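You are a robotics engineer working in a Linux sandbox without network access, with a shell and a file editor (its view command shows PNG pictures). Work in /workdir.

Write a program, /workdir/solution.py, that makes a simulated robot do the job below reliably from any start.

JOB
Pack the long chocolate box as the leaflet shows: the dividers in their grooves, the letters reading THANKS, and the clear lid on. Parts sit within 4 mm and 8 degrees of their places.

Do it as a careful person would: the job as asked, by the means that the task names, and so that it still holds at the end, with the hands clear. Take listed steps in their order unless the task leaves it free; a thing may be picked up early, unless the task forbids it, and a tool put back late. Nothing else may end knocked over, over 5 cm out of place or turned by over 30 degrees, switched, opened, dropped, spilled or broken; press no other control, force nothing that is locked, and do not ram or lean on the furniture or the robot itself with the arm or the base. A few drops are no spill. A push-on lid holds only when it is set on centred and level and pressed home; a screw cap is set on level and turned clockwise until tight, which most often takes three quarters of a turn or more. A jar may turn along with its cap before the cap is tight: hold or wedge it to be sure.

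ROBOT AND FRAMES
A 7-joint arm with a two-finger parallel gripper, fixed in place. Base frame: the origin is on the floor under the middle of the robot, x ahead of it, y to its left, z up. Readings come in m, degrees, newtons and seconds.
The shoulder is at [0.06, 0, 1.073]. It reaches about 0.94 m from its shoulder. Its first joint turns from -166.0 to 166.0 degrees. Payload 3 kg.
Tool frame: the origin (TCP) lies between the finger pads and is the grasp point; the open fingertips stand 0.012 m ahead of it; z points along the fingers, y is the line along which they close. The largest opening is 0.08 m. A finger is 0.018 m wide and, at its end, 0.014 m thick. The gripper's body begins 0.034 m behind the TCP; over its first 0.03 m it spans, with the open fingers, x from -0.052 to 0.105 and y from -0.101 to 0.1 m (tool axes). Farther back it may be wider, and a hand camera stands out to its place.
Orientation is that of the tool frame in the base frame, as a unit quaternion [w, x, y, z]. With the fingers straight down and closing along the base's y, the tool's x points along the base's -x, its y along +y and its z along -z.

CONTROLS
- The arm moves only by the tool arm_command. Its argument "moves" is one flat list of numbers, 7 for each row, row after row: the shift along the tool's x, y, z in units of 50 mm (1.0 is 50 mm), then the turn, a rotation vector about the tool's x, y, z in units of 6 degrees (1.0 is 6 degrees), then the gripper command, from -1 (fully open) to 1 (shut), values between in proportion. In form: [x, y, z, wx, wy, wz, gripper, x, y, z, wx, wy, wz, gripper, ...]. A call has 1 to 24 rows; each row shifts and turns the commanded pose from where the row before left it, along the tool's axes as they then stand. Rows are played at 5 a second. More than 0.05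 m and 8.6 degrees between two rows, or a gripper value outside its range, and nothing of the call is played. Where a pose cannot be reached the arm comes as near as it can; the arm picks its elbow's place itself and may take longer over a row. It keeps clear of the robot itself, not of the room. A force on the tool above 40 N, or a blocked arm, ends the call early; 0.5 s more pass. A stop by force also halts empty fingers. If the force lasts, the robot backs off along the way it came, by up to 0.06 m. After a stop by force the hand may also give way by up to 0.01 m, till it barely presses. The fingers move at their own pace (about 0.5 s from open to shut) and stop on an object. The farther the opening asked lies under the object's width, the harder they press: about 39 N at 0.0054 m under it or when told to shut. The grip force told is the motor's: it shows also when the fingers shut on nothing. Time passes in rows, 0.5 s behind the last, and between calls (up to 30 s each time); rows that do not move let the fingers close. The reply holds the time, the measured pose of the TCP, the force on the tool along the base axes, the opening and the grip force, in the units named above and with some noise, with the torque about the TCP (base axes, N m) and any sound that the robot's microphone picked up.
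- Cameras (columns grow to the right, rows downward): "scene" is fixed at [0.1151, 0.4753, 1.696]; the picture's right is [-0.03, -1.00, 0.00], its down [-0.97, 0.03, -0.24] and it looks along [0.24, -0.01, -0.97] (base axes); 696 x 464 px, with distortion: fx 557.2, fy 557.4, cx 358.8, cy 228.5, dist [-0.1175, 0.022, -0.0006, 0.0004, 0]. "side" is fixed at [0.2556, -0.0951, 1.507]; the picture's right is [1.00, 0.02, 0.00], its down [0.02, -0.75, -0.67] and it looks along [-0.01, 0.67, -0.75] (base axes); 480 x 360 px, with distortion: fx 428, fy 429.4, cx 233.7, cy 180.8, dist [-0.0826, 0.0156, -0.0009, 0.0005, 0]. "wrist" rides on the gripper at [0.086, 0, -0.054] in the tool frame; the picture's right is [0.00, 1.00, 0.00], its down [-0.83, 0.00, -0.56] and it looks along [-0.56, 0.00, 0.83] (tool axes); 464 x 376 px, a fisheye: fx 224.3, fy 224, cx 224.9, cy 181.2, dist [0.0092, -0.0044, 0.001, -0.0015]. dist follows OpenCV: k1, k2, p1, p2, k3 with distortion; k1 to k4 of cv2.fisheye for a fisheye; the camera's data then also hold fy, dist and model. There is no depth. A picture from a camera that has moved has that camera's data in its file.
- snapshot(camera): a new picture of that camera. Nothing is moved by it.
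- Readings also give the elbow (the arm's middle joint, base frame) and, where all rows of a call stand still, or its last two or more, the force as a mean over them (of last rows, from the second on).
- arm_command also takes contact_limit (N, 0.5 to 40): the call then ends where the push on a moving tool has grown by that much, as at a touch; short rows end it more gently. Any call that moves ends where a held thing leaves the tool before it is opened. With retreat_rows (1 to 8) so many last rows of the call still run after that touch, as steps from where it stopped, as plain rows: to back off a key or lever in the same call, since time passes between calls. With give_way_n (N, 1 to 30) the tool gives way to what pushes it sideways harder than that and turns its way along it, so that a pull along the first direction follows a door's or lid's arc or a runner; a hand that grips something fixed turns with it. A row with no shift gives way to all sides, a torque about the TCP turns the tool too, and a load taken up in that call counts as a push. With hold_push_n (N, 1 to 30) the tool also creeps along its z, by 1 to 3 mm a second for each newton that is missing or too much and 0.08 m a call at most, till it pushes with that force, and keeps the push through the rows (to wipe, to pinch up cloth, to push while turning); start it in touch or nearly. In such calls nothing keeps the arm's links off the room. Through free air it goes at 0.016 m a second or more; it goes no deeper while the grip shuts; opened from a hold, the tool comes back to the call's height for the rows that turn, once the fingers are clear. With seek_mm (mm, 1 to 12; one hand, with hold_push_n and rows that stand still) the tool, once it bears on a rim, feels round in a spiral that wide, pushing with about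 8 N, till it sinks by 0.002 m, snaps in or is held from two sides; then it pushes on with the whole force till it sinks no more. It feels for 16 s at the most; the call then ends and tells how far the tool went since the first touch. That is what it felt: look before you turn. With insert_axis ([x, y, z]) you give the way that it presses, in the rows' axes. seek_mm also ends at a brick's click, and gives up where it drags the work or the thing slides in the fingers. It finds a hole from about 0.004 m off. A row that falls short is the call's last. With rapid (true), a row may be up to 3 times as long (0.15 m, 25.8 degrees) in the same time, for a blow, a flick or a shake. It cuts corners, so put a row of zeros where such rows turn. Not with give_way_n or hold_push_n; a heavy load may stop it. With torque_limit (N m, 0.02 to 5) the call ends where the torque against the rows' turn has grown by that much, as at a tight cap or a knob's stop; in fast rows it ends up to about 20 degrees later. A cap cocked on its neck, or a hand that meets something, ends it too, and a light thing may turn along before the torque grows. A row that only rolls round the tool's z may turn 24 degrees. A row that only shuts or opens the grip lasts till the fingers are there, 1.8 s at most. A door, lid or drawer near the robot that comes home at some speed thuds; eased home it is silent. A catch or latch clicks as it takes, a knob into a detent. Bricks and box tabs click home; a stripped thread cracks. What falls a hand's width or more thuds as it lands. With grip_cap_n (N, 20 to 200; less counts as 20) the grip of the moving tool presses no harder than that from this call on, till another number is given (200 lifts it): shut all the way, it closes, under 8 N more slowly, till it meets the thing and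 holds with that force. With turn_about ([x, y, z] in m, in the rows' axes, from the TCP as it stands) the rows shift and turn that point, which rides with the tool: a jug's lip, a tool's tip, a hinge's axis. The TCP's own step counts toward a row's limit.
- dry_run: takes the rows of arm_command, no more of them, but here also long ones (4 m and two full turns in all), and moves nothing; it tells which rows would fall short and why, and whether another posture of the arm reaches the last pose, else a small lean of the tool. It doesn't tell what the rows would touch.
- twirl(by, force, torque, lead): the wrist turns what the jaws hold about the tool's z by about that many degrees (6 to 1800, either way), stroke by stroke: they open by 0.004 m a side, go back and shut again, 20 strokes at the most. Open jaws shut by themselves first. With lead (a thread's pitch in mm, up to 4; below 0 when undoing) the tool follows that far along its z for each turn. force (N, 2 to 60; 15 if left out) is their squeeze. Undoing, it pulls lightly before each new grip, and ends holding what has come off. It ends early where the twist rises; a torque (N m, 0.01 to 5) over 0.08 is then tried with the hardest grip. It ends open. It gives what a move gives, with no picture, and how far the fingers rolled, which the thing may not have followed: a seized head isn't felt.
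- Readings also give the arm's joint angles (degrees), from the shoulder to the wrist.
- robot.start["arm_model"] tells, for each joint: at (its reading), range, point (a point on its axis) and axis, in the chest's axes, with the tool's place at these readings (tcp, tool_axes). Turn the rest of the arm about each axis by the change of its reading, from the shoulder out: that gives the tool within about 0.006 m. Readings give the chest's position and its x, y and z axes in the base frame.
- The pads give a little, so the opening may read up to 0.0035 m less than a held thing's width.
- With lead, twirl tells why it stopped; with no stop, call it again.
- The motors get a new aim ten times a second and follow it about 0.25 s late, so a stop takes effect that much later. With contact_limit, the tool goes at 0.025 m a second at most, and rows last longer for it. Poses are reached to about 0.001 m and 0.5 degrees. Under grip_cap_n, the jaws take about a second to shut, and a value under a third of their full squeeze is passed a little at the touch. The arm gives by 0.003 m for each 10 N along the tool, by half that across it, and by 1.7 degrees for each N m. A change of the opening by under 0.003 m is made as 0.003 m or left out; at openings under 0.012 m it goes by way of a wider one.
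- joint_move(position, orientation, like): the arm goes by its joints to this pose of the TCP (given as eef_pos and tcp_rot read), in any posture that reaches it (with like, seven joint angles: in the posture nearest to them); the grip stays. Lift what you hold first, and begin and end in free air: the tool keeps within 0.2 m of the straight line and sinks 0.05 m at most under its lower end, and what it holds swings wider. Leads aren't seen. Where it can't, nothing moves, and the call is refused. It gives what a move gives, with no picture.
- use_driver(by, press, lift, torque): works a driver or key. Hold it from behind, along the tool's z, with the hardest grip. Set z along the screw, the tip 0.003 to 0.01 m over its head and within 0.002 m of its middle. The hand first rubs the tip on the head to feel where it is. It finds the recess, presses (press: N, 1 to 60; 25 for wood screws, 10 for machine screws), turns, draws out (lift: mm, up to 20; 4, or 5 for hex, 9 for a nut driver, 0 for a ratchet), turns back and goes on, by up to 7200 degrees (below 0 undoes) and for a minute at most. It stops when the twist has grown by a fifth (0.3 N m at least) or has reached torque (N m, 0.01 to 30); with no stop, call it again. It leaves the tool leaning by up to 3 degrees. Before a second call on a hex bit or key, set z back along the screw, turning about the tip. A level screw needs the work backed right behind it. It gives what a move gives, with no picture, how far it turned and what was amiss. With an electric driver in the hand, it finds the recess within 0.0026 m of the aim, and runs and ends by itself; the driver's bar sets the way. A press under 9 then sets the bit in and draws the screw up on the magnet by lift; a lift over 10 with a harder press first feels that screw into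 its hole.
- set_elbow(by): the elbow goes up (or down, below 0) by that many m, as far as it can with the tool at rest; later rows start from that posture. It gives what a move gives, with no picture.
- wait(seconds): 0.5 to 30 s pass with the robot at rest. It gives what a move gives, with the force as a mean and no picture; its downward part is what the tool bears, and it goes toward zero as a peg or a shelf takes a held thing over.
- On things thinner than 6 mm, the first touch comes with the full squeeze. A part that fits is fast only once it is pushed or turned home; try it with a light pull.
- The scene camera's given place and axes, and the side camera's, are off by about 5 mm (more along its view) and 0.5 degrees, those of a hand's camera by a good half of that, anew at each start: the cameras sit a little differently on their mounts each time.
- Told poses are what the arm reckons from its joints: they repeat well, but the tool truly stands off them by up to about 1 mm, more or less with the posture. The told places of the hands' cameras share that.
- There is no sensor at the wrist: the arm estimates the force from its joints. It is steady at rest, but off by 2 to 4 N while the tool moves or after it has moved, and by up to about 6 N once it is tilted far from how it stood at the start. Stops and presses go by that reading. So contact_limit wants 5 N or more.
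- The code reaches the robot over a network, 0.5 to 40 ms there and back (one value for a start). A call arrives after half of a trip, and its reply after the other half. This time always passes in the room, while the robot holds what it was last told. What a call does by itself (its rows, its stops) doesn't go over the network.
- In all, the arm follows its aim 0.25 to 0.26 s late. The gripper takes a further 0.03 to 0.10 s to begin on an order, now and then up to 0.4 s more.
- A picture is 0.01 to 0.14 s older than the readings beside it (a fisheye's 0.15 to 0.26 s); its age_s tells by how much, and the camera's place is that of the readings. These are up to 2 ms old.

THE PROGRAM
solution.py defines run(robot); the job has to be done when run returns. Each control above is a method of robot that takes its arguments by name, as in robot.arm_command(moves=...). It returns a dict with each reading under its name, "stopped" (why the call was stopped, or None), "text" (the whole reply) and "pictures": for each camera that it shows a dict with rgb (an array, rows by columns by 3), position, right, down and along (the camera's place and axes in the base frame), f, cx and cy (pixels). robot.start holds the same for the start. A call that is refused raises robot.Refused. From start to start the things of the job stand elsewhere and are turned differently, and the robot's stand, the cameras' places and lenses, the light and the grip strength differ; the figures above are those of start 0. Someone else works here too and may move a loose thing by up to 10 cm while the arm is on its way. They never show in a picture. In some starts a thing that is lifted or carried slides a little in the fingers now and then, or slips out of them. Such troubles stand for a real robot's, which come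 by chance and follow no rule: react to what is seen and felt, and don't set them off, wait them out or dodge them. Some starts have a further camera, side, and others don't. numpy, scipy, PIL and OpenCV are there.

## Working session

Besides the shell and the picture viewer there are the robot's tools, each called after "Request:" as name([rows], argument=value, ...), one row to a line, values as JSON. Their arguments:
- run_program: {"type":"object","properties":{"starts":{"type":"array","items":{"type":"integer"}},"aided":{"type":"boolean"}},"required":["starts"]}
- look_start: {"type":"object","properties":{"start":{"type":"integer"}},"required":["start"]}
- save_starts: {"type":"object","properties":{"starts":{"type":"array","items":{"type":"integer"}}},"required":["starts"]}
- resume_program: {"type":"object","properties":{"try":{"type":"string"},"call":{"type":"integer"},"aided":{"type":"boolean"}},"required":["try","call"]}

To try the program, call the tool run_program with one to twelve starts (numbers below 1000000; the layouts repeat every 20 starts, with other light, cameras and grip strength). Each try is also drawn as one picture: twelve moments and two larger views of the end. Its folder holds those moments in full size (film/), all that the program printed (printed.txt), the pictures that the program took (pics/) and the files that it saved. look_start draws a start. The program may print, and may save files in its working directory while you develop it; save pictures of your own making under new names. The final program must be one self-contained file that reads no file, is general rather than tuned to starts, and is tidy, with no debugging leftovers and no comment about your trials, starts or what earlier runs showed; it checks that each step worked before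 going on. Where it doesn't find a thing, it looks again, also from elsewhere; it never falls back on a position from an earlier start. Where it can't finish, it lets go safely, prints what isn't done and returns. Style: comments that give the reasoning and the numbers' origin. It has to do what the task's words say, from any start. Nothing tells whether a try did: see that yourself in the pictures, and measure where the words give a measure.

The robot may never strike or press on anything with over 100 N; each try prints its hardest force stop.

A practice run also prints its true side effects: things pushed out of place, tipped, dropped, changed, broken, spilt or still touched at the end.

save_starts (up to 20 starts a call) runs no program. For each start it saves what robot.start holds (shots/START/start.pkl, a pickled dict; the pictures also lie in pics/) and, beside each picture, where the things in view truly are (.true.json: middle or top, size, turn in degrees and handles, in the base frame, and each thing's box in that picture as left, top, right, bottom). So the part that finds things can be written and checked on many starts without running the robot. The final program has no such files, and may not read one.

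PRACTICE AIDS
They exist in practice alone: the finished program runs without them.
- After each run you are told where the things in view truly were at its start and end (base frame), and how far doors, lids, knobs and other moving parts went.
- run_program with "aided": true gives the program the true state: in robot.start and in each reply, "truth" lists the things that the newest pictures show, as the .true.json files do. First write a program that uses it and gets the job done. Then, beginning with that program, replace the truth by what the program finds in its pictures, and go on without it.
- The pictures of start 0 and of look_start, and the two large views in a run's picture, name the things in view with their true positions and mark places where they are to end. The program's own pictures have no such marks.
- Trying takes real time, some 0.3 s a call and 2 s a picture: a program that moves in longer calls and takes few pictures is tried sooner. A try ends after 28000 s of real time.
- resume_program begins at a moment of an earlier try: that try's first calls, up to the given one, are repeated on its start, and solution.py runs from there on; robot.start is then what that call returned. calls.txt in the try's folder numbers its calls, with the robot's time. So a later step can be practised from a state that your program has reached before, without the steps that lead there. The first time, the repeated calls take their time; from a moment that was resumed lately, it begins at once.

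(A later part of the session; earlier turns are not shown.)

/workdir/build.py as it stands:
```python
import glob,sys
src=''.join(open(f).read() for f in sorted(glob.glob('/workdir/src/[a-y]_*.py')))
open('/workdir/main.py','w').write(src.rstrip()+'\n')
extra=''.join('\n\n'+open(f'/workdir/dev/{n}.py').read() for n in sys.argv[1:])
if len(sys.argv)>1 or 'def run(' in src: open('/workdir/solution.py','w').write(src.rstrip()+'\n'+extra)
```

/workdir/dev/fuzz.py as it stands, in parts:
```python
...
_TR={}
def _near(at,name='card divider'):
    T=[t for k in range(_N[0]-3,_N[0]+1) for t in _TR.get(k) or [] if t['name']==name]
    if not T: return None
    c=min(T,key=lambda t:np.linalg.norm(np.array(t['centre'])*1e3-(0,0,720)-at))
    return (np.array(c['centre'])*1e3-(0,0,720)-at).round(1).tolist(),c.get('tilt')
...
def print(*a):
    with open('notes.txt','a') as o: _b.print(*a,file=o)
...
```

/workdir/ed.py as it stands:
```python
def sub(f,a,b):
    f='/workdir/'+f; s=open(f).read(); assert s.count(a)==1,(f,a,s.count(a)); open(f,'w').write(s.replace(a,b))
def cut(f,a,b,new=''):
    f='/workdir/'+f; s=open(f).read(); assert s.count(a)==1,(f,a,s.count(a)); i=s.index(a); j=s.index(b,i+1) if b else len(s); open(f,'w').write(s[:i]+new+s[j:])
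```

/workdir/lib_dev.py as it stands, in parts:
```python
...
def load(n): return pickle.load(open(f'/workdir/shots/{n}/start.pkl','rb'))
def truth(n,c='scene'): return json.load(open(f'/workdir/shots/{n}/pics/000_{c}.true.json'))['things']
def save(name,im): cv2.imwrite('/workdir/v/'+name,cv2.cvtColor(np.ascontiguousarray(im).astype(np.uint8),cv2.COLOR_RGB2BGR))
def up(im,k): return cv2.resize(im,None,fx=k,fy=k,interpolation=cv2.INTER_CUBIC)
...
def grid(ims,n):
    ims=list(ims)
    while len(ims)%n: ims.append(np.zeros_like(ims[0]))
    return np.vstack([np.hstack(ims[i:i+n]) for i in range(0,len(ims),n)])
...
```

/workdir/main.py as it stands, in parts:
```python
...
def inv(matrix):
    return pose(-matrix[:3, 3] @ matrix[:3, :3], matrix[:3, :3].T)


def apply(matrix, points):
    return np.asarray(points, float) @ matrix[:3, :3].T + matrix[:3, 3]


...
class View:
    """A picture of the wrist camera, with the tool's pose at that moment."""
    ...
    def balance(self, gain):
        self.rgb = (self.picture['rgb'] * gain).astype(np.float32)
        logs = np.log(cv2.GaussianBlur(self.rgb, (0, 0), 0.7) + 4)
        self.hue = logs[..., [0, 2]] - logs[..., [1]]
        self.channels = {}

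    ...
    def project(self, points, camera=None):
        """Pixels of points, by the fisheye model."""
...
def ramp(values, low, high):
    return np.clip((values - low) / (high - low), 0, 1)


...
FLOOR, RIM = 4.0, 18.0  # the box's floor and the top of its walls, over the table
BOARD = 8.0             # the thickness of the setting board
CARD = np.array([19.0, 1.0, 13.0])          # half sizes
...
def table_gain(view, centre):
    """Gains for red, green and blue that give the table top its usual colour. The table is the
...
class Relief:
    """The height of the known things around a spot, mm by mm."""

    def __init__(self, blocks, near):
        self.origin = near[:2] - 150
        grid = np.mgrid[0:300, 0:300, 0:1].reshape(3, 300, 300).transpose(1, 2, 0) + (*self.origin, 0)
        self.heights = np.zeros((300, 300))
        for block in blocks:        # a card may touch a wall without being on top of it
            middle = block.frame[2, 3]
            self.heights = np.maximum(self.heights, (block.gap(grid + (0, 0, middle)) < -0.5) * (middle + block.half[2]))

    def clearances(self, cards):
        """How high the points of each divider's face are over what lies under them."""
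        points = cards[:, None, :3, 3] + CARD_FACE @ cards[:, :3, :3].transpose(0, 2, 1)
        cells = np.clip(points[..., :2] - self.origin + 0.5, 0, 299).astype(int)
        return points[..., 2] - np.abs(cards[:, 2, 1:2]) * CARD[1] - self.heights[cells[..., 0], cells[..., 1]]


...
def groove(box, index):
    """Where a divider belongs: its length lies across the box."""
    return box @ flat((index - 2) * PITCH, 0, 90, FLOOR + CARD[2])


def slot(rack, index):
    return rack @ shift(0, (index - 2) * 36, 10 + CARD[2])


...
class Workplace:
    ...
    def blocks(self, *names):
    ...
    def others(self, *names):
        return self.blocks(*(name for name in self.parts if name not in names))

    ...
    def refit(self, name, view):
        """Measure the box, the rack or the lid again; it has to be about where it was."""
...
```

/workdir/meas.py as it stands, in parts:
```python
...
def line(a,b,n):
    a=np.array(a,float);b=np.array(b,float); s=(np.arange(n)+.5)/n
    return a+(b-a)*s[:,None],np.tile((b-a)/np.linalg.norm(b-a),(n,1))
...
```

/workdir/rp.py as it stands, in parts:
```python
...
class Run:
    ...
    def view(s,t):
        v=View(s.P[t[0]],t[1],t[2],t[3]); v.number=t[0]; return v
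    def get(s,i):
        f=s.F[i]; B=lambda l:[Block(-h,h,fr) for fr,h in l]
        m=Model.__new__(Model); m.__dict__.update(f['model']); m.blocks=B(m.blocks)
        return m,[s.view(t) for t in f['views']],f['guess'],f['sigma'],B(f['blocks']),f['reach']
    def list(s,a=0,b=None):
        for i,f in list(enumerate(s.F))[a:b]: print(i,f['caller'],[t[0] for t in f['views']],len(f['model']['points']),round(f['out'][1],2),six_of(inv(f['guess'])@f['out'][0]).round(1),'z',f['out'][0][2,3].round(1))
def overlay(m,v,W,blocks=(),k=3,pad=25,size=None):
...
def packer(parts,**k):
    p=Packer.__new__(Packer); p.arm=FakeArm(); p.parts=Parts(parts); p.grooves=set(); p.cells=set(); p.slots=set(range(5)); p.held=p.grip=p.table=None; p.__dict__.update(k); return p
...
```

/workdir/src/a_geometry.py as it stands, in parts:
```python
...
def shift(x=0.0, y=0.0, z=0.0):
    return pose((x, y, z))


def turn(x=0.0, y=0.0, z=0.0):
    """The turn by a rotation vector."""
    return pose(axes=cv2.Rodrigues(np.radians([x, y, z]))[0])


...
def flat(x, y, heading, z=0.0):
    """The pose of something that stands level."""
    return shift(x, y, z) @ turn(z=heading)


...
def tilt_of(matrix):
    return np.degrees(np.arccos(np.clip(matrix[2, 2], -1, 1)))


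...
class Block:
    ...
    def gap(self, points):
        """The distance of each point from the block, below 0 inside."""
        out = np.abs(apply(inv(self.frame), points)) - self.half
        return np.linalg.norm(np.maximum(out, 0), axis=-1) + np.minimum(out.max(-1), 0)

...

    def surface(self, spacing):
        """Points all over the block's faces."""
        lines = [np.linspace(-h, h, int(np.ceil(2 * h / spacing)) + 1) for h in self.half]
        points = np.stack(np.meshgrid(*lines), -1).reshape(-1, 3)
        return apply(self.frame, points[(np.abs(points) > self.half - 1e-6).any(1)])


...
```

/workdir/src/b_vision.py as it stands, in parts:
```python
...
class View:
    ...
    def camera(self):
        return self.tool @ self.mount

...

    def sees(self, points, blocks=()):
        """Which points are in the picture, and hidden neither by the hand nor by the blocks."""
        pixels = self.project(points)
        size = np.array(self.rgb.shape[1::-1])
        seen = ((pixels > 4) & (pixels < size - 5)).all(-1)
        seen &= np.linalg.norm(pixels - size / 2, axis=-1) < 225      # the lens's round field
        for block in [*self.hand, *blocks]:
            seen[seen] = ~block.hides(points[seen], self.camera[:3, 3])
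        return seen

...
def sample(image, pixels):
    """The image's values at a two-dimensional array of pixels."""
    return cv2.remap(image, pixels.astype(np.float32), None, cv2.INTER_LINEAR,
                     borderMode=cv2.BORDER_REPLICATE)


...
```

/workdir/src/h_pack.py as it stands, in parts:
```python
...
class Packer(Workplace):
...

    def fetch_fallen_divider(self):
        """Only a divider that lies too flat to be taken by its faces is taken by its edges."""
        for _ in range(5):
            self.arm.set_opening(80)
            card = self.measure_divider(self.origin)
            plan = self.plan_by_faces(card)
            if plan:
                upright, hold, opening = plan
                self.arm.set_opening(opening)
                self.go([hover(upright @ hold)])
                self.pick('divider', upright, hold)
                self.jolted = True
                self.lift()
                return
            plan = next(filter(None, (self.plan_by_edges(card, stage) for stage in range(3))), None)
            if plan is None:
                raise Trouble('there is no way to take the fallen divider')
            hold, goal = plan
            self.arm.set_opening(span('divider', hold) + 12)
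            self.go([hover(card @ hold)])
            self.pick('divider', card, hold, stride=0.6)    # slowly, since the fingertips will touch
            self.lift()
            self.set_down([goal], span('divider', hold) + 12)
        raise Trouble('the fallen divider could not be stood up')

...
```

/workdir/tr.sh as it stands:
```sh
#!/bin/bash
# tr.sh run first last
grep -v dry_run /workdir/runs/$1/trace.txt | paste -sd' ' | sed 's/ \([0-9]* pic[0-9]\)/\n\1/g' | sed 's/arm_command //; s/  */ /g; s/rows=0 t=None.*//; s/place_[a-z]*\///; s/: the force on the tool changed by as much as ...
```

View /workdir/v/a.png

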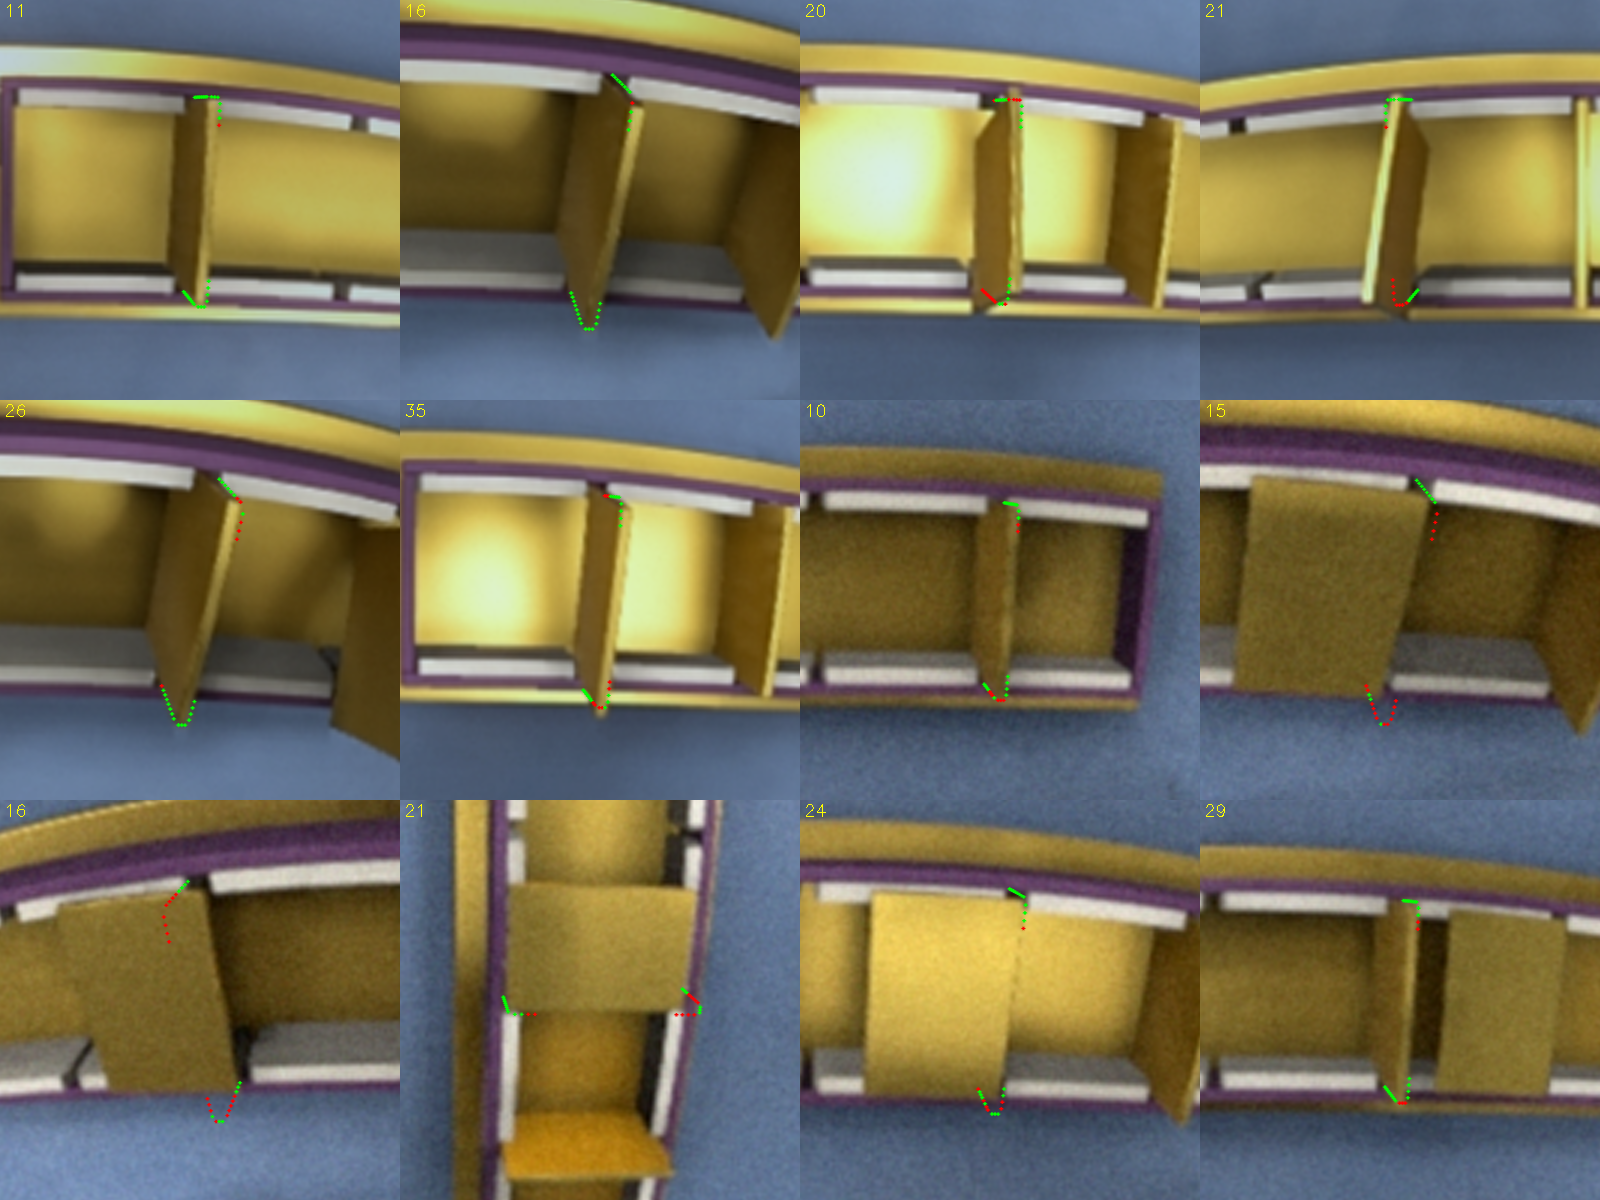

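```bash
cd /workdir && mkdir -p keep && for d in runs/035_*; do cp -r $d keep/; done; ./tr.sh 035_start3 66 112 | grep -v "close_views\|snapshot" | sed 's/fetch_fallen_divider/ffd/; s/J5=[^]]*]//; s/miss.*//' | cut -c1-150; python - <<'EOF'
from rp import *
r=Run('035_start3')
idx=[i for i,f in enumerate(r.F) if f['views'][0][0]>=20][:8]
r.list(idx[0],idx[-1]+1)
ims=[]
for i in idx[:6]:
    f=r.F[i]; m,vs,g,s,b,_=r.get(i); ims.append(overlay(m,vs[-1],f['out'][0],b,2,size=(600,500)))
save('a.png',grid(ims,3))
EOF
```

```text
70 pic19 ffd/set_opening/_fplay/g rows=2 t=82.3 p=[0.3742, 0.2892, 0.8102] f=[0.6, -0.2, 0.1] w=0.0167  
72 pic19 ffd/go/_fplay/g rows=24 t=87.6 p=[0.3806, 0.2475, 0.7981] f=[-0.9, 1.4, 0.5] w=0.0167  
73 pic19 ffd/go/_fplay/g rows=7 t=89.5 p=[0.3811, 0.2373, 0.7949] f=[-1.6, 0.6, 0.8] w=0.0167  
74 pic19 ffd/pick/descend/_fplay/g rows=3 t=90.6 p=[0.3816, 0.2369, 0.7816] f=[0.5, 0.4, 0.9] w=0.0167  
75 pic19 ffd/pick/descend/_fplay/g rows=6 t=92.3 p=[0.3806, 0.2372, 0.7571] f=[-0.4, 1.5, 0.4] w=0.0167  
76 pic19 ffd/pick/take/set_opening/_fplay/g rows=2 t=93.4 p=[0.3806, 0.2371, 0.7571] f=[-0.4, 1.6, 0.4] w=0.0014  
77 pic19 ffd/lift/_fplay/g rows=4 t=94.7 p=[0.3806, 0.2368, 0.7951] f=[-0.4, 2.2, -0.1] w=0.0014  
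79 pic19 regrip_divider/lower/go/_fplay/g rows=13 t=98.0 p=[0.5095, 0.3317, 0.7952] f=[1.0, 4.2, 0.2] w=0.0014  
80 pic19 regrip_divider/lower/_fplay/g rows=2 t=98.9 p=[0.5091, 0.3318, 0.7695] f=[0.4, 3.0, -0.9] w=0.0014  
81 pic19 regrip_divider/lower/_fplay/g rows=6 t=100.6 p=[0.5091, 0.332, 0.7555] f=[1.6, 3.0, -0.8] w=0.0014  
82 pic19 regrip_divider/set_opening/_fplay/g rows=2 t=101.5 p=[0.5091, 0.332, 0.7555] f=[1.7, 2.9, -0.9] w=0.0071  
83 pic19 regrip_divider/_fplay/g rows=18 t=105.6 p=[0.5114, 0.319, 0.7435] f=[-0.3, 1.0, -0.1] w=0.0071  
84 pic19 regrip_divider/take/set_opening/_fplay/g rows=2 t=106.7 p=[0.5118, 0.3189, 0.7436] f=[-0.3, 0.5, 0.1] w=0.0014  
85 pic19 regrip_divider/_fplay/g rows=3 t=107.8 p=[0.512, 0.319, 0.7638] f=[0.5, 0.6, 0.6] w=0.0014  
88 pic20 insert/lo/go/_fplay/g rows=15 t=111.3 p=[0.2796, 0.2341, 0.7946] f=[0.5, 0.9, 0.6] w=0.0014  
91 pic21 insert/lo/go/_fplay/g rows=2 t=112.3 p=[0.2778, 0.2582, 0.7952] f=[-0.1, -0.2, 1.7] w=0.0014  
94 pic22 insert/lo/go/_fplay/g rows=3 t=113.5 p=[0.2812, 0.2083, 0.7946] f=[-0.1, 1.2, 0.2] w=0.0014  
97 pic23 insert/_fplay/g rows=4 t=114.8 p=[0.3251, 0.2363, 0.7789] f=[-0.1, -0.5, 1.6] w=0.0014  
98 pic23 insert/_fplay/g rows=2 t=115.8 p=[0.326, 0.2356, 0.771] f=[-0.2, 0.9, 0.9] w=0.0014  
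100 pic24 insert/_fplay/g rows=24 t=119.3 p=[0.3243, 0.2339, 0.7646] f=[-0.2, 0.0, 1.5] w=0.0014  stopped in row 15 TOUCH 
101 pic24 insert/lift/_fplay/g rows=4 t=120.7 p=[0.3247, 0.2335, 0.7944] f=[1.1, 0.3, 0.5] w=0.0014  
103 pic24 regrip_divider/lower/go/_fplay/g rows=3 t=122.0 p=[0.4119, 0.2379, 0.794] f=[-0.9, 0.9, 0.8] w=0.0014  
104 pic24 regrip_divider/lower/_fplay/g rows=2 t=122.9 p=[0.4117, 0.2382, 0.7589] f=[-0.3, 1.2, 0.8] w=0.0014  
105 pic24 regrip_divider/lower/_fplay/g rows=6 t=124.6 p=[0.4114, 0.2389, 0.7457] f=[-0.1, 1.2, 0.8] w=0.0014  
106 pic24 regrip_divider/set_opening/_fplay/g rows=2 t=125.7 p=[0.4114, 0.2389, 0.7457] f=[0.0, 1.1, 0.9] w=0.0071  
107 pic24 regrip_divider/_fplay/g rows=2 t=126.6 p=[0.4122, 0.2385, 0.7431] f=[0.2, 0.4, 1.4] w=0.0071  
108 pic24 regrip_divider/take/set_opening/_fplay/g rows=2 t=127.7 p=[0.4122, 0.2386, 0.7431] f=[0.3, 0.4, 1.4] w=0.0014  
109 pic24 regrip_divider/_fplay/g rows=3 t=128.8 p=[0.4113, 0.2384, 0.7627] f=[0.0, 0.1, 0.3] w=0.0014  
112 pic25 insert/lo/go/_fplay/g rows=6 t=130.5 p=[0.2799, 0.2324, 0.7953] f=[0.1, 1.4, 0.5] w=0.0014  
20 place_divider/insert/refit [21] 396 0.9 [ 0.2 -0.5 -0.3  0.1 -0.2 -0.1] z -0.3
21 place_divider/insert/refit [22] 396 0.9 [-0.6  0.6  0.6  0.  -0.   0.1] z 0.6
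22 place_divider/insert/refit [23] 396 0.91 [ 0.2 -0.5 -0.1  0.1 -0.2 -0. ] z -0.1
23 place_divider/insert/refit [24] 396 0.89 [ 0.6 -0.7  0.  -0.1 -0.  -0. ] z 0.0
24 place_divider/insert/refit [26] 396 0.89 [-0.2  1.2 -0.3 -0.2 -0.1 -0. ] z -0.3
25 place_divider/insert/refit [27] 396 0.89 [-0.1  0.2  0.1  0.1 -0.   0. ] z 0.1
26 place_divider/insert/refit [28] 396 0.9 [-0.  -0.1 -0.2  0.1 -0.1 -0. ] z -0.2
27 place_divider/insert/refit [29] 396 0.88 [ 0.7 -0.2 -0.  -0.1 -0.  -0.1] z -0.0
```

View /workdir/v/a.png

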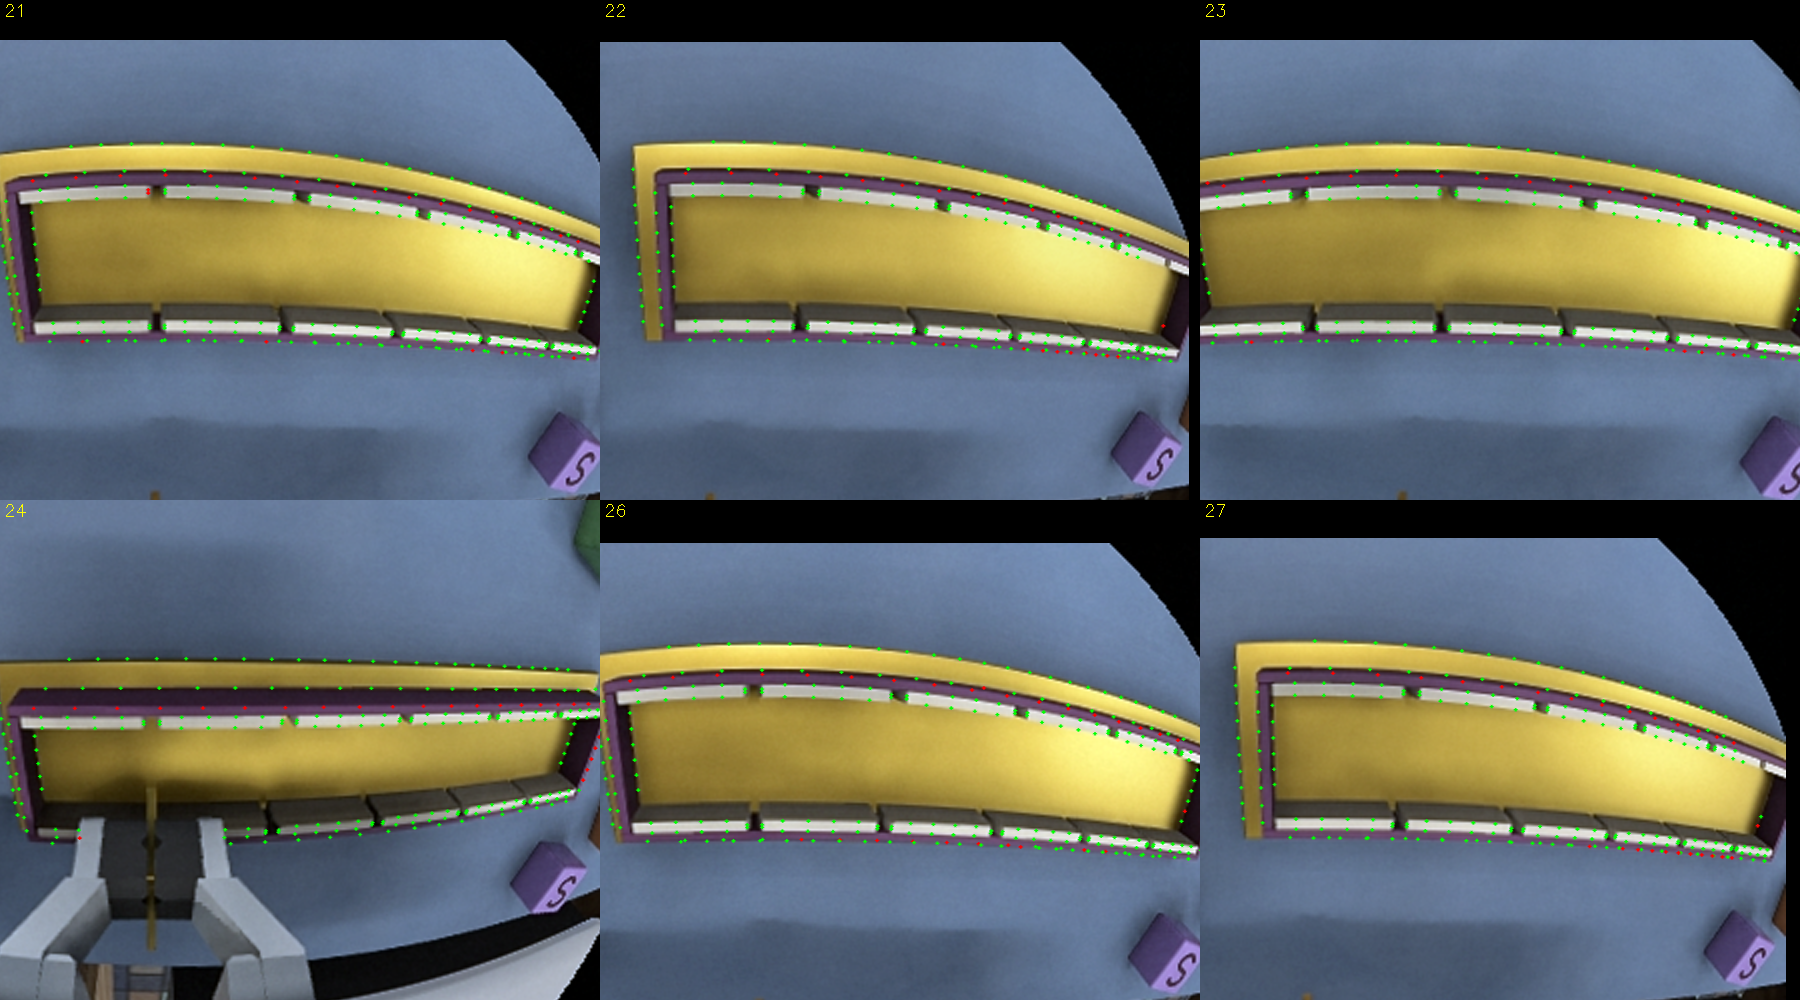

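```bash
cd /workdir && cat > cs.py <<'EOF'
from rp import *
def cases(pattern='keep/*'):
    out=[]
    for d in sorted(glob.glob(pattern)):
        if not os.path.exists(d+'/data.pkl'): continue
        D=pickle.load(open(d+'/data.pkl','rb')); TR=pickle.load(open(d+'/truth.pkl','rb'))
        for e in D:
            if e['last']-e['first']<3: continue
            ks=range(e['first'],e['first']+4)
            T={tuple(t['centre']):t for k in ks for t in TR.get(k) or [] if t['name']=='card divider'}
            p=packer(e['parts'],grooves=e['grooves'],slots=e['slots'])
            known=[groove(p.parts['box'],i) for i in p.grooves]+[slot(p.parts['rack'],i) for i in p.slots]
            loose=[(np.array(c)*1e3-(0,0,720),t) for c,t in T.items() if all(np.linalg.norm(np.array(c)*1e3-(0,0,720)-k[:3,3])>4.5 for k in known)]
            out.append(dict(e,d=d,ks=ks,p=p,known=known,loose=loose,tag=d.split('/')[1][1:].replace('start','')+':'+str(e['first'])))
    return out
def pic(d,k):
    f=sorted(glob.glob(f'{d}/pics/*_wrist.json'),key=lambda f:int(os.path.basename(f).split('_')[0]))[k]
    p=json.load(open(f)); p={k:(np.array(v) if isinstance(v,list) else v) for k,v in p.items()}; p['rgb']=cv2.imread(f[:-4]+'png')[...,::-1].copy(); return p
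def views_of(e,ks=None,opening=80):
    V=[View(pic(e['d'],k),opening,e['mount'],1) for k in ks or e['ks']]
    for v in V: v.balance(table_gain(v,v.tool[:2,3]))
    return V
def crop(im,c,h=70,k=1.6):
    im=cv2.copyMakeBorder(np.ascontiguousarray(im),h,h,h,h,0); x,y=np.clip(c,0,(463,375)).astype(int); return up(im[y:y+2*h,x:x+2*h],k)
EOF
python - <<'EOF'
from cs import *
C=cases(); ims=[]
for i,e in enumerate(C): print(i,e['tag'],[(apply(inv(e['p'].parts['box']),c).round().tolist(),t['tilt']) for c,t in e['loose']],end='; ')
for tag in ('35_3:12','35_4:9','35_4:40','35_6:17','35_7:80','35_7:88','35_8:18','35_21:10'):
    e=[e for e in C if e['tag']==tag][0]; c=e['loose'][0][0]
    for v in views_of(e)[1:3]:
        g=-v.hue[...,1]-np.maximum(v.hue[...,0],0); px=v.project(c)
        ims+=[crop(v.rgb.clip(0,255).astype(np.uint8),px),crop(cv2.applyColorMap((ramp(g,0,.8)*255).astype(np.uint8),cv2.COLORMAP_JET)[...,::-1],px)]
save('a.png',grid(ims,8))
EOF
```

```text
0 35_13:27 [([-1.0, -0.0, 25.0], 25), ([23.0, 0.0, 20.0], 90)]; 1 35_13:36 [([-1.0, 0.0, 25.0], 24), ([23.0, 1.0, 20.0], 90)]; 2 35_21:10 [([-69.0, 55.0, 13.0], 0)]; 3 35_3:12 [([-70.0, 50.0, 19.0], 90)]; 4 35_4:9 [([-97.0, 77.0, 11.0], 0)]; 5 35_4:15 [([-69.0, 52.0, 14.0], 0)]; 6 35_4:40 [([36.0, -3.0, 24.0], 23)]; 7 35_4:48 [([36.0, -3.0, 24.0], 23)]; 8 35_4:52 [([36.0, -3.0, 24.0], 23)]; 9 35_4:56 [([36.0, -3.0, 24.0], 23)]; 10 35_4:60 [([-68.0, 15.0, 18.0], 0), ([-33.0, 11.0, 18.0], 0), ([2.0, 8.0, 18.0], 0), ([38.0, 5.0, 24.0], 23)]; 11 35_4:100 [([68.0, 1.0, 25.0], 29)]; 12 35_4:106 [([69.0, 1.0, 26.0], 29)]; 13 35_6:17 [([-23.0, -0.0, 19.0], 90)]; 14 35_7:17 [([-71.0, -1.0, 23.0], 23), ([-32.0, 1.0, 31.0], 0)]; 15 35_7:34 [([-71.0, -2.0, 23.0], 23), ([1.0, 0.0, 26.0], 12), ([24.0, -2.0, 19.0], 90)]; 16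 35_7:40 [([-69.0, -1.0, 23.0], 23), ([26.0, -1.0, 19.0], 90)]; 17 35_7:56 [([-71.0, -1.0, 23.0], 23), ([23.0, 1.0, 19.0], 90), ([71.0, 49.0, 15.0], 6)]; 18 35_7:64 [([-71.0, -1.0, 23.0], 23), ([23.0, 1.0, 19.0], 90), ([71.0, 49.0, 15.0], 6)]; 19 35_7:68 [([-71.0, -1.0, 23.0], 23), ([23.0, 1.0, 19.0], 90), ([71.0, 49.0, 15.0], 6)]; 20 35_7:72 [([-71.0, -1.0, 23.0], 23), ([23.0, 1.0, 19.0], 90), ([71.0, 49.0, 15.0], 6)]; 21 35_7:76 [([-71.0, -1.0, 23.0], 23), ([23.0, 1.0, 19.0], 90), ([71.0, 49.0, 15.0], 6)]; 22 35_7:80 [([-71.0, -4.0, 23.0], 23), ([-104.0, -188.0, 1.0], 90), ([71.0, 49.0, 13.0], 0)]; 23 35_7:84 [([-71.0, -4.0, 23.0], 23), ([-96.0, -193.0, 1.0], 90), ([71.0, 49.0, 13.0], 0)]; 24 35_7:88 [([-71.0, -4.0, 23.0], 23), ([-159.0, -43.0, 7.0], 62), ([71.0, 49.0, 13.0], 0)]; 25 35_7:92 [([-71.0, -4.0, 23.0], 23), ([-156.0, -43.0, 7.0], 64), ([71.0, 49.0, 13.0], 0)]; 26 35_7:96 [([-71.0, -4.0, 23.0], 23), ([-156.0, -43.0, 7.0], 64), ([71.0, 49.0, 13.0], 0)]; 27 35_7:100 [([-71.0, -4.0, 23.0], 23), ([-156.0, -43.0, 6.0], 65), ([71.0, 49.0, 13.0], 0)]; 28 35_7:104 [([-71.0, -4.0, 23.0], 23), ([-157.0, -42.0, 6.0], 65), ([71.0, 49.0, 13.0], 0)]; 29 35_7:108 [([-71.0, -4.0, 23.0], 23), ([-137.0, -165.0, 13.0], 0), ([71.0, 49.0, 13.0], 0)]; 30 35_8:18 [([-36.0, -1.0, 21.0], 23)]; 31 35_8:40 [([-35.0, -2.0, 22.0], 23)]; 32 35_8:46 [([-35.0, -2.0, 22.0], 23)]; 33 35_8:52 [([-35.0, -2.0, 23.0], 23)]; 34 35_8:58 [([-35.0, -2.0, 23.0], 23)]; 35 35_8:80 [([-7.0, -7.0, 11.0], 56), ([2.0, -1.0, 24.0], 34), ([36.0, -2.0, 22.0], 23)]; 36 35_8:84 [([-7.0, -7.0, 11.0], 56), ([2.0, -1.0, 24.0], 34), ([36.0, -2.0, 22.0], 23)]; 37 35_8:132 [([-7.0, -7.0, 11.0], 56), ([2.0, -1.0, 24.0], 34), ([36.0, -2.0, 22.0], 23)]; 38 35_8:140 [([-7.0, -7.0, 11.0], 56), ([2.0, -1.0, 24.0], 34), ([36.0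, -2.0, 22.0], 23)]; 39 35_8:150 [([-7.0, -7.0, 10.0], 56), ([2.0, -1.0, 23.0], 34), ([36.0, -2.0, 21.0], 23)]; 40 35_8:186 [([-7.0, -7.0, 10.0], 56), ([2.0, -1.0, 23.0], 34), ([36.0, -2.0, 21.0], 23)]; 41 35_8:242 [([-7.0, -7.0, 10.0], 56), ([2.0, -1.0, 23.0], 34), ([36.0, -2.0, 21.0], 23)]; 42 35_8:246 [([-7.0, -7.0, 10.0], 56), ([2.0, -1.0, 23.0], 34), ([36.0, -2.0, 21.0], 23)]; 43 35_8:250 [([-7.0, -7.0, 10.0], 56), ([2.0, -1.0, 23.0], 34), ([36.0, -2.0, 21.0], 23)]; 
```

View /workdir/v/a.png

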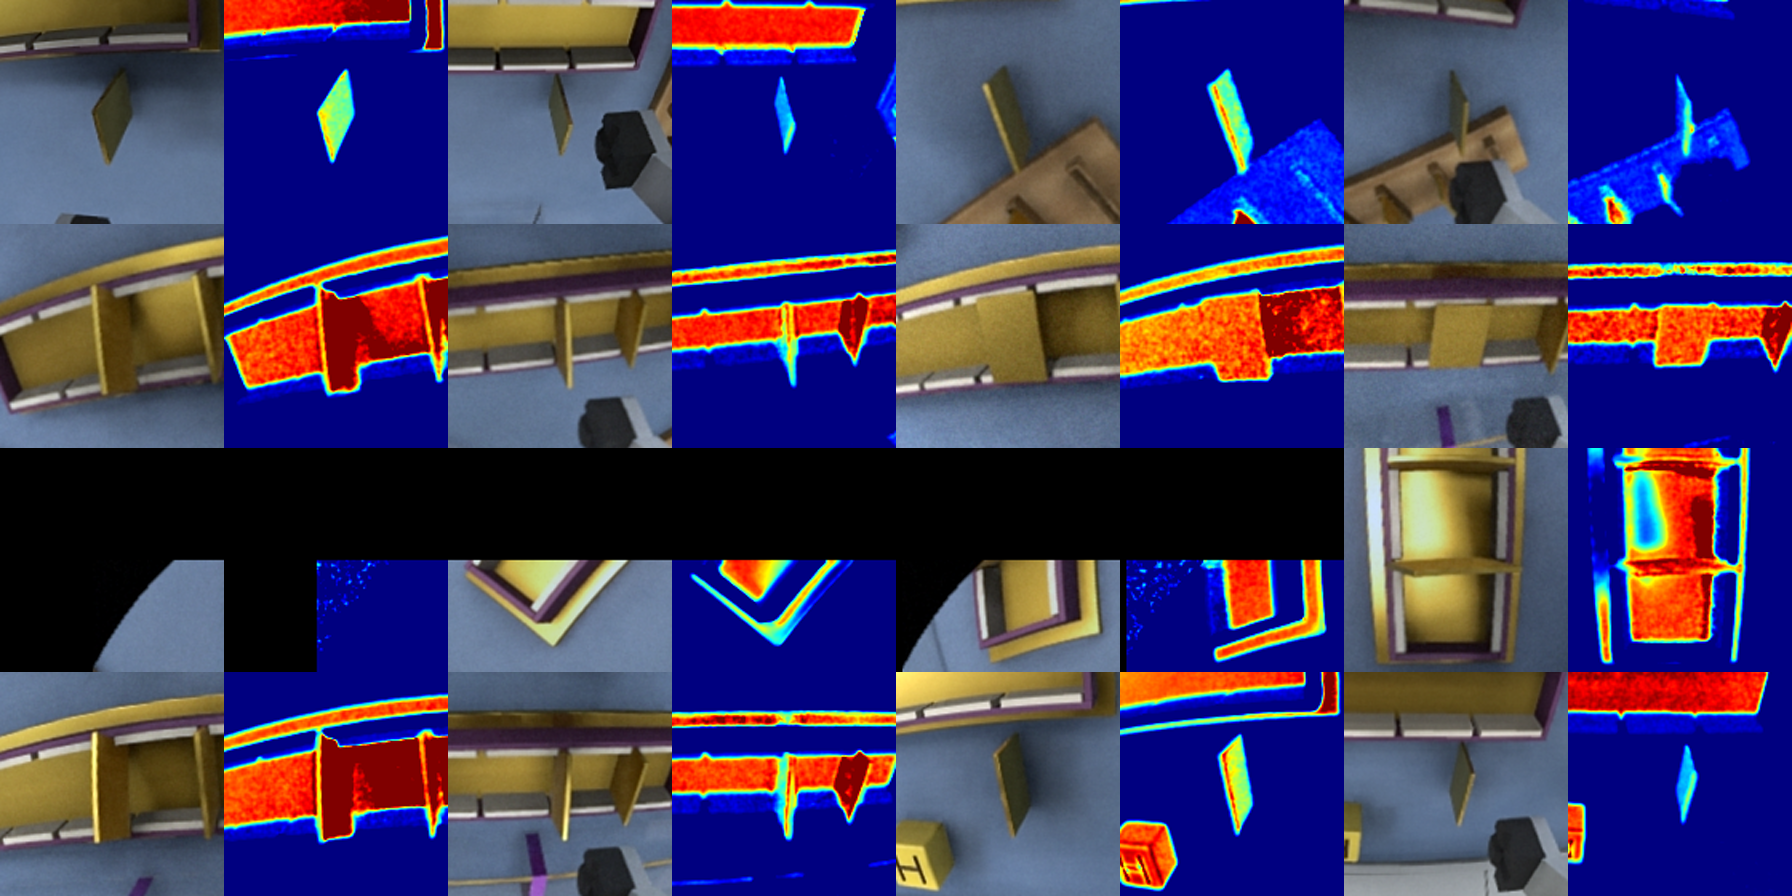

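```bash
cd /workdir && cp -r src src_v8 && cat > src/e_loose.py <<'EOF'

# ------------------------------------------------------------------------- measuring a divider

CARD_CORNERS = CARD * np.array([(1, 0, 1), (-1, 0, 1), (-1, 0, -1), (1, 0, -1)])
# The ranges of a fallen divider's turns about its length and then its normal: it stands, lies,
# leans with a long or a short edge down, or stands on a corner.
STANCES = (((0, 0), (0, 0)), ((90, 0), (90, 0)), ((-90, 0), (90, 0)), ((-90, 90), (90, 90)), ((0, -45), (0, 45)))
CARD_FACE = CARD * np.mgrid[-1:1:9j, 0:1, -1:1:7j].reshape(3, -1).T
# Points along the four sides and all over the face, as mixes of the corners.
RIM_MIXES = np.float32([np.roll((1 - t, t, 0, 0), side) for side in range(4) for t in np.linspace(0.08, 0.92, 6)])
FACE_MIXES = np.float32([(s * t, (1 - s) * t, (1 - s) * (1 - t), s * (1 - t))
                         for s in np.linspace(0.06, 0.94, 6) for t in np.linspace(0.1, 0.9, 4)])


class Clues:
    """What a view tells of a divider: the edges and the gold that the known blocks don't explain."""

    def __init__(self, view, plain, golden):
        self.view, self.eye, rays = view, view.camera[:3, 3], view.rays()
        self.depth, faces = np.full(rays.shape[:2], 999, np.float32), np.zeros(rays.shape[:2], np.uint8)
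        for number, block in enumerate([*golden, *view.hand, *plain], 1):
            depth, face = block.hit(self.eye, rays)
            nearer = depth < self.depth
            self.depth[nearer], faces[nearer] = depth[nearer], 3 * number + face[nearer]
        known = cv2.morphologyEx(faces, cv2.MORPH_GRADIENT, np.ones((3, 3))) > 0
        # A divider mirrors what is around it, so it may be lighter or darker than its ground. Hence
        # the thinned edges have their angles doubled, which makes both sides alike.
        logs = np.log(view.rgb + 20)
        down, right = np.gradient(cv2.GaussianBlur(logs, (0, 0), 0.8) - cv2.GaussianBlur(logs, (0, 0), 4), axis=(0, 1))
        edges = np.dstack([(down ** 2 - right ** 2).sum(-1), -2 * (down * right).sum(-1)])
        strength = np.linalg.norm(edges, axis=-1) + 1e-6
        thin = (strength / cv2.dilate(strength, np.ones((5, 5)))) ** 0.5
        edges *= (thin / np.sqrt(strength * (strength + 0.04 ** 2)) * ~known)[..., None]
        gold = 2 * ramp(-view.hue[..., 1] - np.maximum(view.hue[..., 0], 0), 0.1, 0.3) - 1
        gold[(known | (faces > 0) & (faces // 3 <= len(golden))) & (gold > 0)] = 0
        self.layers = np.dstack([edges, ~known, gold]).astype(np.float32)
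        self.blurred = {}

    def scores(self, cards, blur):
        """How well the near faces of dividers at these poses suit it; about 1 for one in full view."""
        if blur not in self.blurred:
            self.blurred[blur] = cv2.GaussianBlur(self.layers, (0, 0), blur)
        normals = cards[:, :3, 1]
        towards = self.eye - cards[:, :3, 3]
        frontal = (towards * normals).sum(1) / np.linalg.norm(towards, axis=1)
        middles = cards[:, :3, 3] + CARD[1] * np.sign(frontal)[:, None] * normals
        points = middles[:, None] + CARD_CORNERS @ cards[:, :3, :3].transpose(0, 2, 1)
        corners = np.dstack([self.view.project(points), np.linalg.norm(points - self.eye, axis=-1)]).astype(np.float32)

        def seen(mixes):
            spots = mixes @ corners
            return sample(self.blurred[blur], spots[..., :2]) * (spots[..., 2] < sample(self.depth, spots[..., :2]) + 3)[..., None]

        sides = seen(RIM_MIXES).reshape(len(cards), 4, -1, 4).mean(2)
        ways = np.roll(corners, -1, 1) - corners
        angles = 2 * np.arctan2(ways[..., 1], ways[..., 0])
        # A side without an edge counts against it. Seen edge on, its outline would suit any line.
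        outline = (sides[..., 0] * np.cos(angles) + sides[..., 1] * np.sin(angles) - 0.12 * sides[..., 2]).mean(1)
        return 1.5 * outline * ramp(abs(frontal), 0.08, 0.3) + 0.5 * np.sqrt(abs(frontal)) * seen(FACE_MIXES)[..., 3].mean(1)


def poses(positions, rotations):
    matrices = np.tile(np.eye(4), (len(positions), 1, 1))
    matrices[:, :3, 3], matrices[:, :3, :3] = positions, rotations.as_matrix()
    return matrices


class Relief:
    """The height of the known things around a spot, mm by mm."""

    def __init__(self, blocks, near):
        self.origin = near[:2] - 150
        grid = np.mgrid[0:300, 0:300, 0:1].reshape(3, 300, 300).transpose(1, 2, 0) + (*self.origin, 0)
        self.heights = np.zeros((300, 300))
        for block in blocks:        # a card may touch a wall without being on top of it
            middle = block.frame[2, 3]
            self.heights = np.maximum(self.heights, (block.gap(grid + (0, 0, middle)) < -0.5) * (middle + block.half[2]))

    def clearances(self, cards):
        """How high the points of each divider's face are over what lies under them."""
        points = cards[:, None, :3, 3] + CARD_FACE @ cards[:, :3, :3].transpose(0, 2, 1)
        cells = np.clip(points[..., :2] - self.origin + 0.5, 0, 299).astype(int)
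        return points[..., 2] - np.abs(cards[:, 2, 1:2]) * CARD[1] - self.heights[cells[..., 0], cells[..., 1]]


def loose_guesses(near, relief):
    """Lots of chance ways to stand, lie or lean within 80 mm of a spot, each with its freedom along and
    about the card's axes. One that stands or lies stays so."""
    random, count = np.random.default_rng(0), 30000
    for stance, freedom in 2 * list(zip(STANCES, [(1, 1, 0.15, 0, 0, 1), (1, 0.15, 1, 0, 1, 0), *3 * [np.ones(6)]])):
        angles = random.uniform((0, *stance[0]), (180, *stance[1]), (count, 3))
        cards = poses(np.zeros((count, 3)), Rotation.from_euler('ZXY', angles, degrees=True))
        cards[:, :2, 3] = near[:2] + random.uniform(-80, 80, (count, 2))
        cards[:, 2, 3] = random.choice((0, 0, 0, BOARD), count) - relief.clearances(cards).min(1)
        yield cards, freedom


def groove_guesses(place):
    """Like loose_guesses: seated in a groove, and stuck in it with a corner on the rim."""
    yield place[None], (0.3, 0.5, 0.15, 0.3, 0, 0.3)
    yield np.array([place @ shift(x, 0, z) @ turn(y=angle) for x, z, angle in product(
        (-4, -2, 0, 2, 4), range(4, 16, 2), range(-90, 90, 6))]), (1, 0.5, 1, 0.3, 1, 0.3)


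def floor_guesses(box):
    """Like loose_guesses: flat in the box."""
    yield np.array([box @ flat(x, y, heading, FLOOR + CARD[1]) @ turn(x=90) for x, y, heading in product(
        range(-86, 87), range(-3, 4), range(-12, 13, 3))]), (0.5, 0, 0.5, 0, 0.5, 0)


def improve(clues, guesses):
    """The best of each lot of guesses, improved by chance steps, and their scores."""
    def scores_of(cards, blur):
        return np.mean([clue.scores(cards, blur) for clue in clues], 0)

    cards, freedoms = map(np.array, zip(*((card, freedom) for lot, freedom in guesses
                                          for card in lot[np.argsort(-scores_of(lot, 2.5))[:12]])))
    random = np.random.default_rng(0)
    for blur, spread in [(2.5, 1.4)] * 4 + [(1.5, 0.7)] * 5 + [(0.8, 0.35)] * 5 + [(0.8, 0.15)] * 4:
        changes = (freedoms[:, None] * np.vstack([np.zeros(6), random.normal(size=(80, 6)) * spread])).reshape(-1, 6)
        trials = cards.repeat(81, 0) @ poses(changes[:, :3], Rotation.from_rotvec(changes[:, 3:] / 12))
        scores = scores_of(trials, blur).reshape(-1, 81)
        cards = trials[81 * np.arange(len(cards)) + scores.argmax(1)]
    # Those that are free to suit chance edges count less.
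    return cards, scores.max(1) * np.where(freedoms.all(1), 0.9, 1)
EOF
cat > p5.py <<'EOF'
from ed import *
sub('src/a_geometry.py','''    def surface(self, spacing):''','''    def hit(self, eye, rays):
        """How far each ray from the eye goes till it meets the block, and across which axis."""
        start, rays = apply(inv(self.frame), eye), rays @ self.frame[:3, :3] + 1e-12
        middle, half = -start / rays, self.half / np.abs(rays)
        enter = (middle - half).max(-1)
        return np.where((middle + half).min(-1) > np.maximum(enter, 0), enter, np.inf), (middle - half).argmax(-1)

    def surface(self, spacing):''')
sub('src/b_vision.py','''    def sees(self, points, blocks=()):''','''    def rays(self):
        """The direction that each pixel looks in."""
        lens, angles = self.picture, np.linspace(0, 1.5, 200)
        rows, columns = np.indices(self.rgb.shape[:2])
        plane = np.dstack([(columns - lens['cx']) / lens['f'], (rows - lens['cy']) / lens['fy']])
        radius = np.linalg.norm(plane, axis=-1, keepdims=True) + 1e-9
        angle = np.interp(radius, angles * np.polyval([*lens['dist'][::-1], 1], angles ** 2), angles)
        return np.dstack([plane / radius * np.sin(angle), np.cos(angle)]) @ self.camera[:3, :3].T

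    def sees(self, points, blocks=()):''')
EOF
python p5.py; python build.py; cat > tc2.py <<'EOF'
from cs import *
from multiprocessing import Pool
import sys,time
C=cases()
def scene(p):
    b,r=p.blocks('box'),p.blocks('rack')
    return b[1:5]+r[:6]+p.blocks(*'TANKS'), b[:1]+b[5:]+r[6:]+p.blocks('H')+p.blocks('leaflet')[:1]
def one(i):
    e=C[i]; p=e['p']; V=views_of(e); t=time.time(); near=p.parts['divider'][:3,3]
    try: p.refit('box',V[0])
    except Trouble: pass
    plain,golden=scene(p); cl=[Clues(v,plain,golden) for v in V]; t1=time.time()-t
    rel=Relief(p.others('divider','leaflet'),near); box=p.parts['box']
    cards,sc=improve(cl,loose_guesses(near,rel)); sc=sc*((rel.clearances(cards)<-2.5).mean(1)<0.1)
    G=[g for k in range(5) if k not in p.grooves for g in groove_guesses(groove(box,k))]+list(floor_guesses(box))
    c2,s2=improve(cl,G); cards=np.r_[cards,c2]; sc=np.r_[sc,s2]
    dist=np.array([np.linalg.norm(cards[:,:3,3]-c,axis=1) for c,_ in e['loose']])
    b=sc.argmax(); j=dist[:,b].argmin(); far=dist.min(0)>12; f=np.where(far,sc,-9).argmax()
    return f"{i} {e['tag']:9} {sc[b]:.2f} miss {(cards[b,:3,3]-e['loose'][j][0]).round(1)} tilt {min(tilt_of(cards[b]),180-tilt_of(cards[b])):.0f} true {e['loose'][j][1]['tilt']} at {apply(inv(box),e['loose'][j][0]).round()} | false {sc[f]:.2f} {dist.min(0)[f]:.0f} | {t1:.1f} {time.time()-t:.0f}s"
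if __name__=='__main__':
    cv2.setNumThreads(1)
    with Pool(2) as P: print('\n'.join(P.map(one,[int(a) for a in sys.argv[1:]] or range(len(C)))))
EOF
OMP_NUM_THREADS=1 OPENBLAS_NUM_THREADS=1 python tc2.py 0 2 3 4 5 6 7 11 12 13 14 15 17 22 24 25 29 30 31 35
```

```text
0 35_13:27  0.52 miss [-0.6 -0.7 -1.4] tilt 90 true 90 at [24. -0. 19.] | false 0.12 16 | 2.1 8s
2 35_21:10  0.71 miss [-1.7  0.6 -0.6] tilt 0 true 0 at [-70.  55.  13.] | false 0.16 57 | 2.0 9s
3 35_3:12   0.56 miss [-0.  -0.5  0.6] tilt 88 true 90 at [-70.  50.  19.] | false 0.10 54 | 2.1 10s
4 35_4:9    0.57 miss [ 0.3  0.4 -0.2] tilt 0 true 0 at [-97.  75.  14.] | false 0.13 76 | 2.0 9s
5 35_4:15   0.69 miss [-0.8  0.2  0.1] tilt 0 true 0 at [-69.  51.  13.] | false 0.15 56 | 1.9 9s
6 35_4:40   0.32 miss [ 0.3  1.  -0.2] tilt 23 true 23 at [35. -2. 23.] | false 0.24 18 | 2.2 9s
7 35_4:48   0.33 miss [ 1.8  1.2 -1.3] tilt 24 true 23 at [36. -2. 23.] | false 0.23 127 | 2.2 9s
11 35_4:100  0.38 miss [ 0.2  0.8 -0.8] tilt 30 true 29 at [68.  1. 25.] | false 0.23 18 | 2.0 8s
12 35_4:106  0.33 miss [-0.2 -0.  -0.6] tilt 30 true 29 at [68.  2. 25.] | false 0.20 21 | 1.9 8s
13 35_6:17   0.53 miss [ 0.9  0.6 -1.2] tilt 90 true 90 at [-23.   0.  19.] | false 0.20 32 | 2.1 9s
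14 35_7:17   0.63 miss [-0.5  0.7  0.8] tilt 0 true 0 at [-32.   2.  31.] | false 0.22 20 | 2.1 9s
15 35_7:34   0.59 miss [ 0.7  1.1 -0.7] tilt 90 true 90 at [24. -2. 19.] | false 0.23 13 | 2.0 9s
17 35_7:56   0.58 miss [-0.8  0.1  0.4] tilt 7 true 6 at [71. 49. 15.] | false 0.17 13 | 2.0 8s
22 35_7:80   1.34 miss [-0.8  1.3 -0.8] tilt 90 true 90 at [-104. -188.    1.] | false 0.49 13 | 2.0 8s
24 35_7:88   1.04 miss [-0.6  1.5 -1.5] tilt 63 true 62 at [-159.  -43.    7.] | false 0.34 14 | 2.0 8s
25 35_7:92   1.01 miss [-0.7  2.5 -1.9] tilt 65 true 64 at [-155.  -40.    7.] | false 0.16 23 | 2.0 8s
29 35_7:108  0.60 miss [ 0.8  0.8 -1. ] tilt 0 true 0 at [-141. -162.   13.] | false 0.03 60 | 2.1 8s
30 35_8:18   0.33 miss [ 0.6 -0.2  1.2] tilt 23 true 23 at [-36.  -1.  22.] | false 0.26 15 | 2.0 9s
31 35_8:40   0.25 miss [-79.9   0.7  30.3] tilt 48 true 23 at [-36.  -1.  23.] | false 0.25 85 | 1.9 9s
35 35_8:80   0.46 miss [  3.7 -88.  -13. ] tilt 79 true 23 at [36. -2. 22.] | false 0.46 89 | 1.9 8s
```

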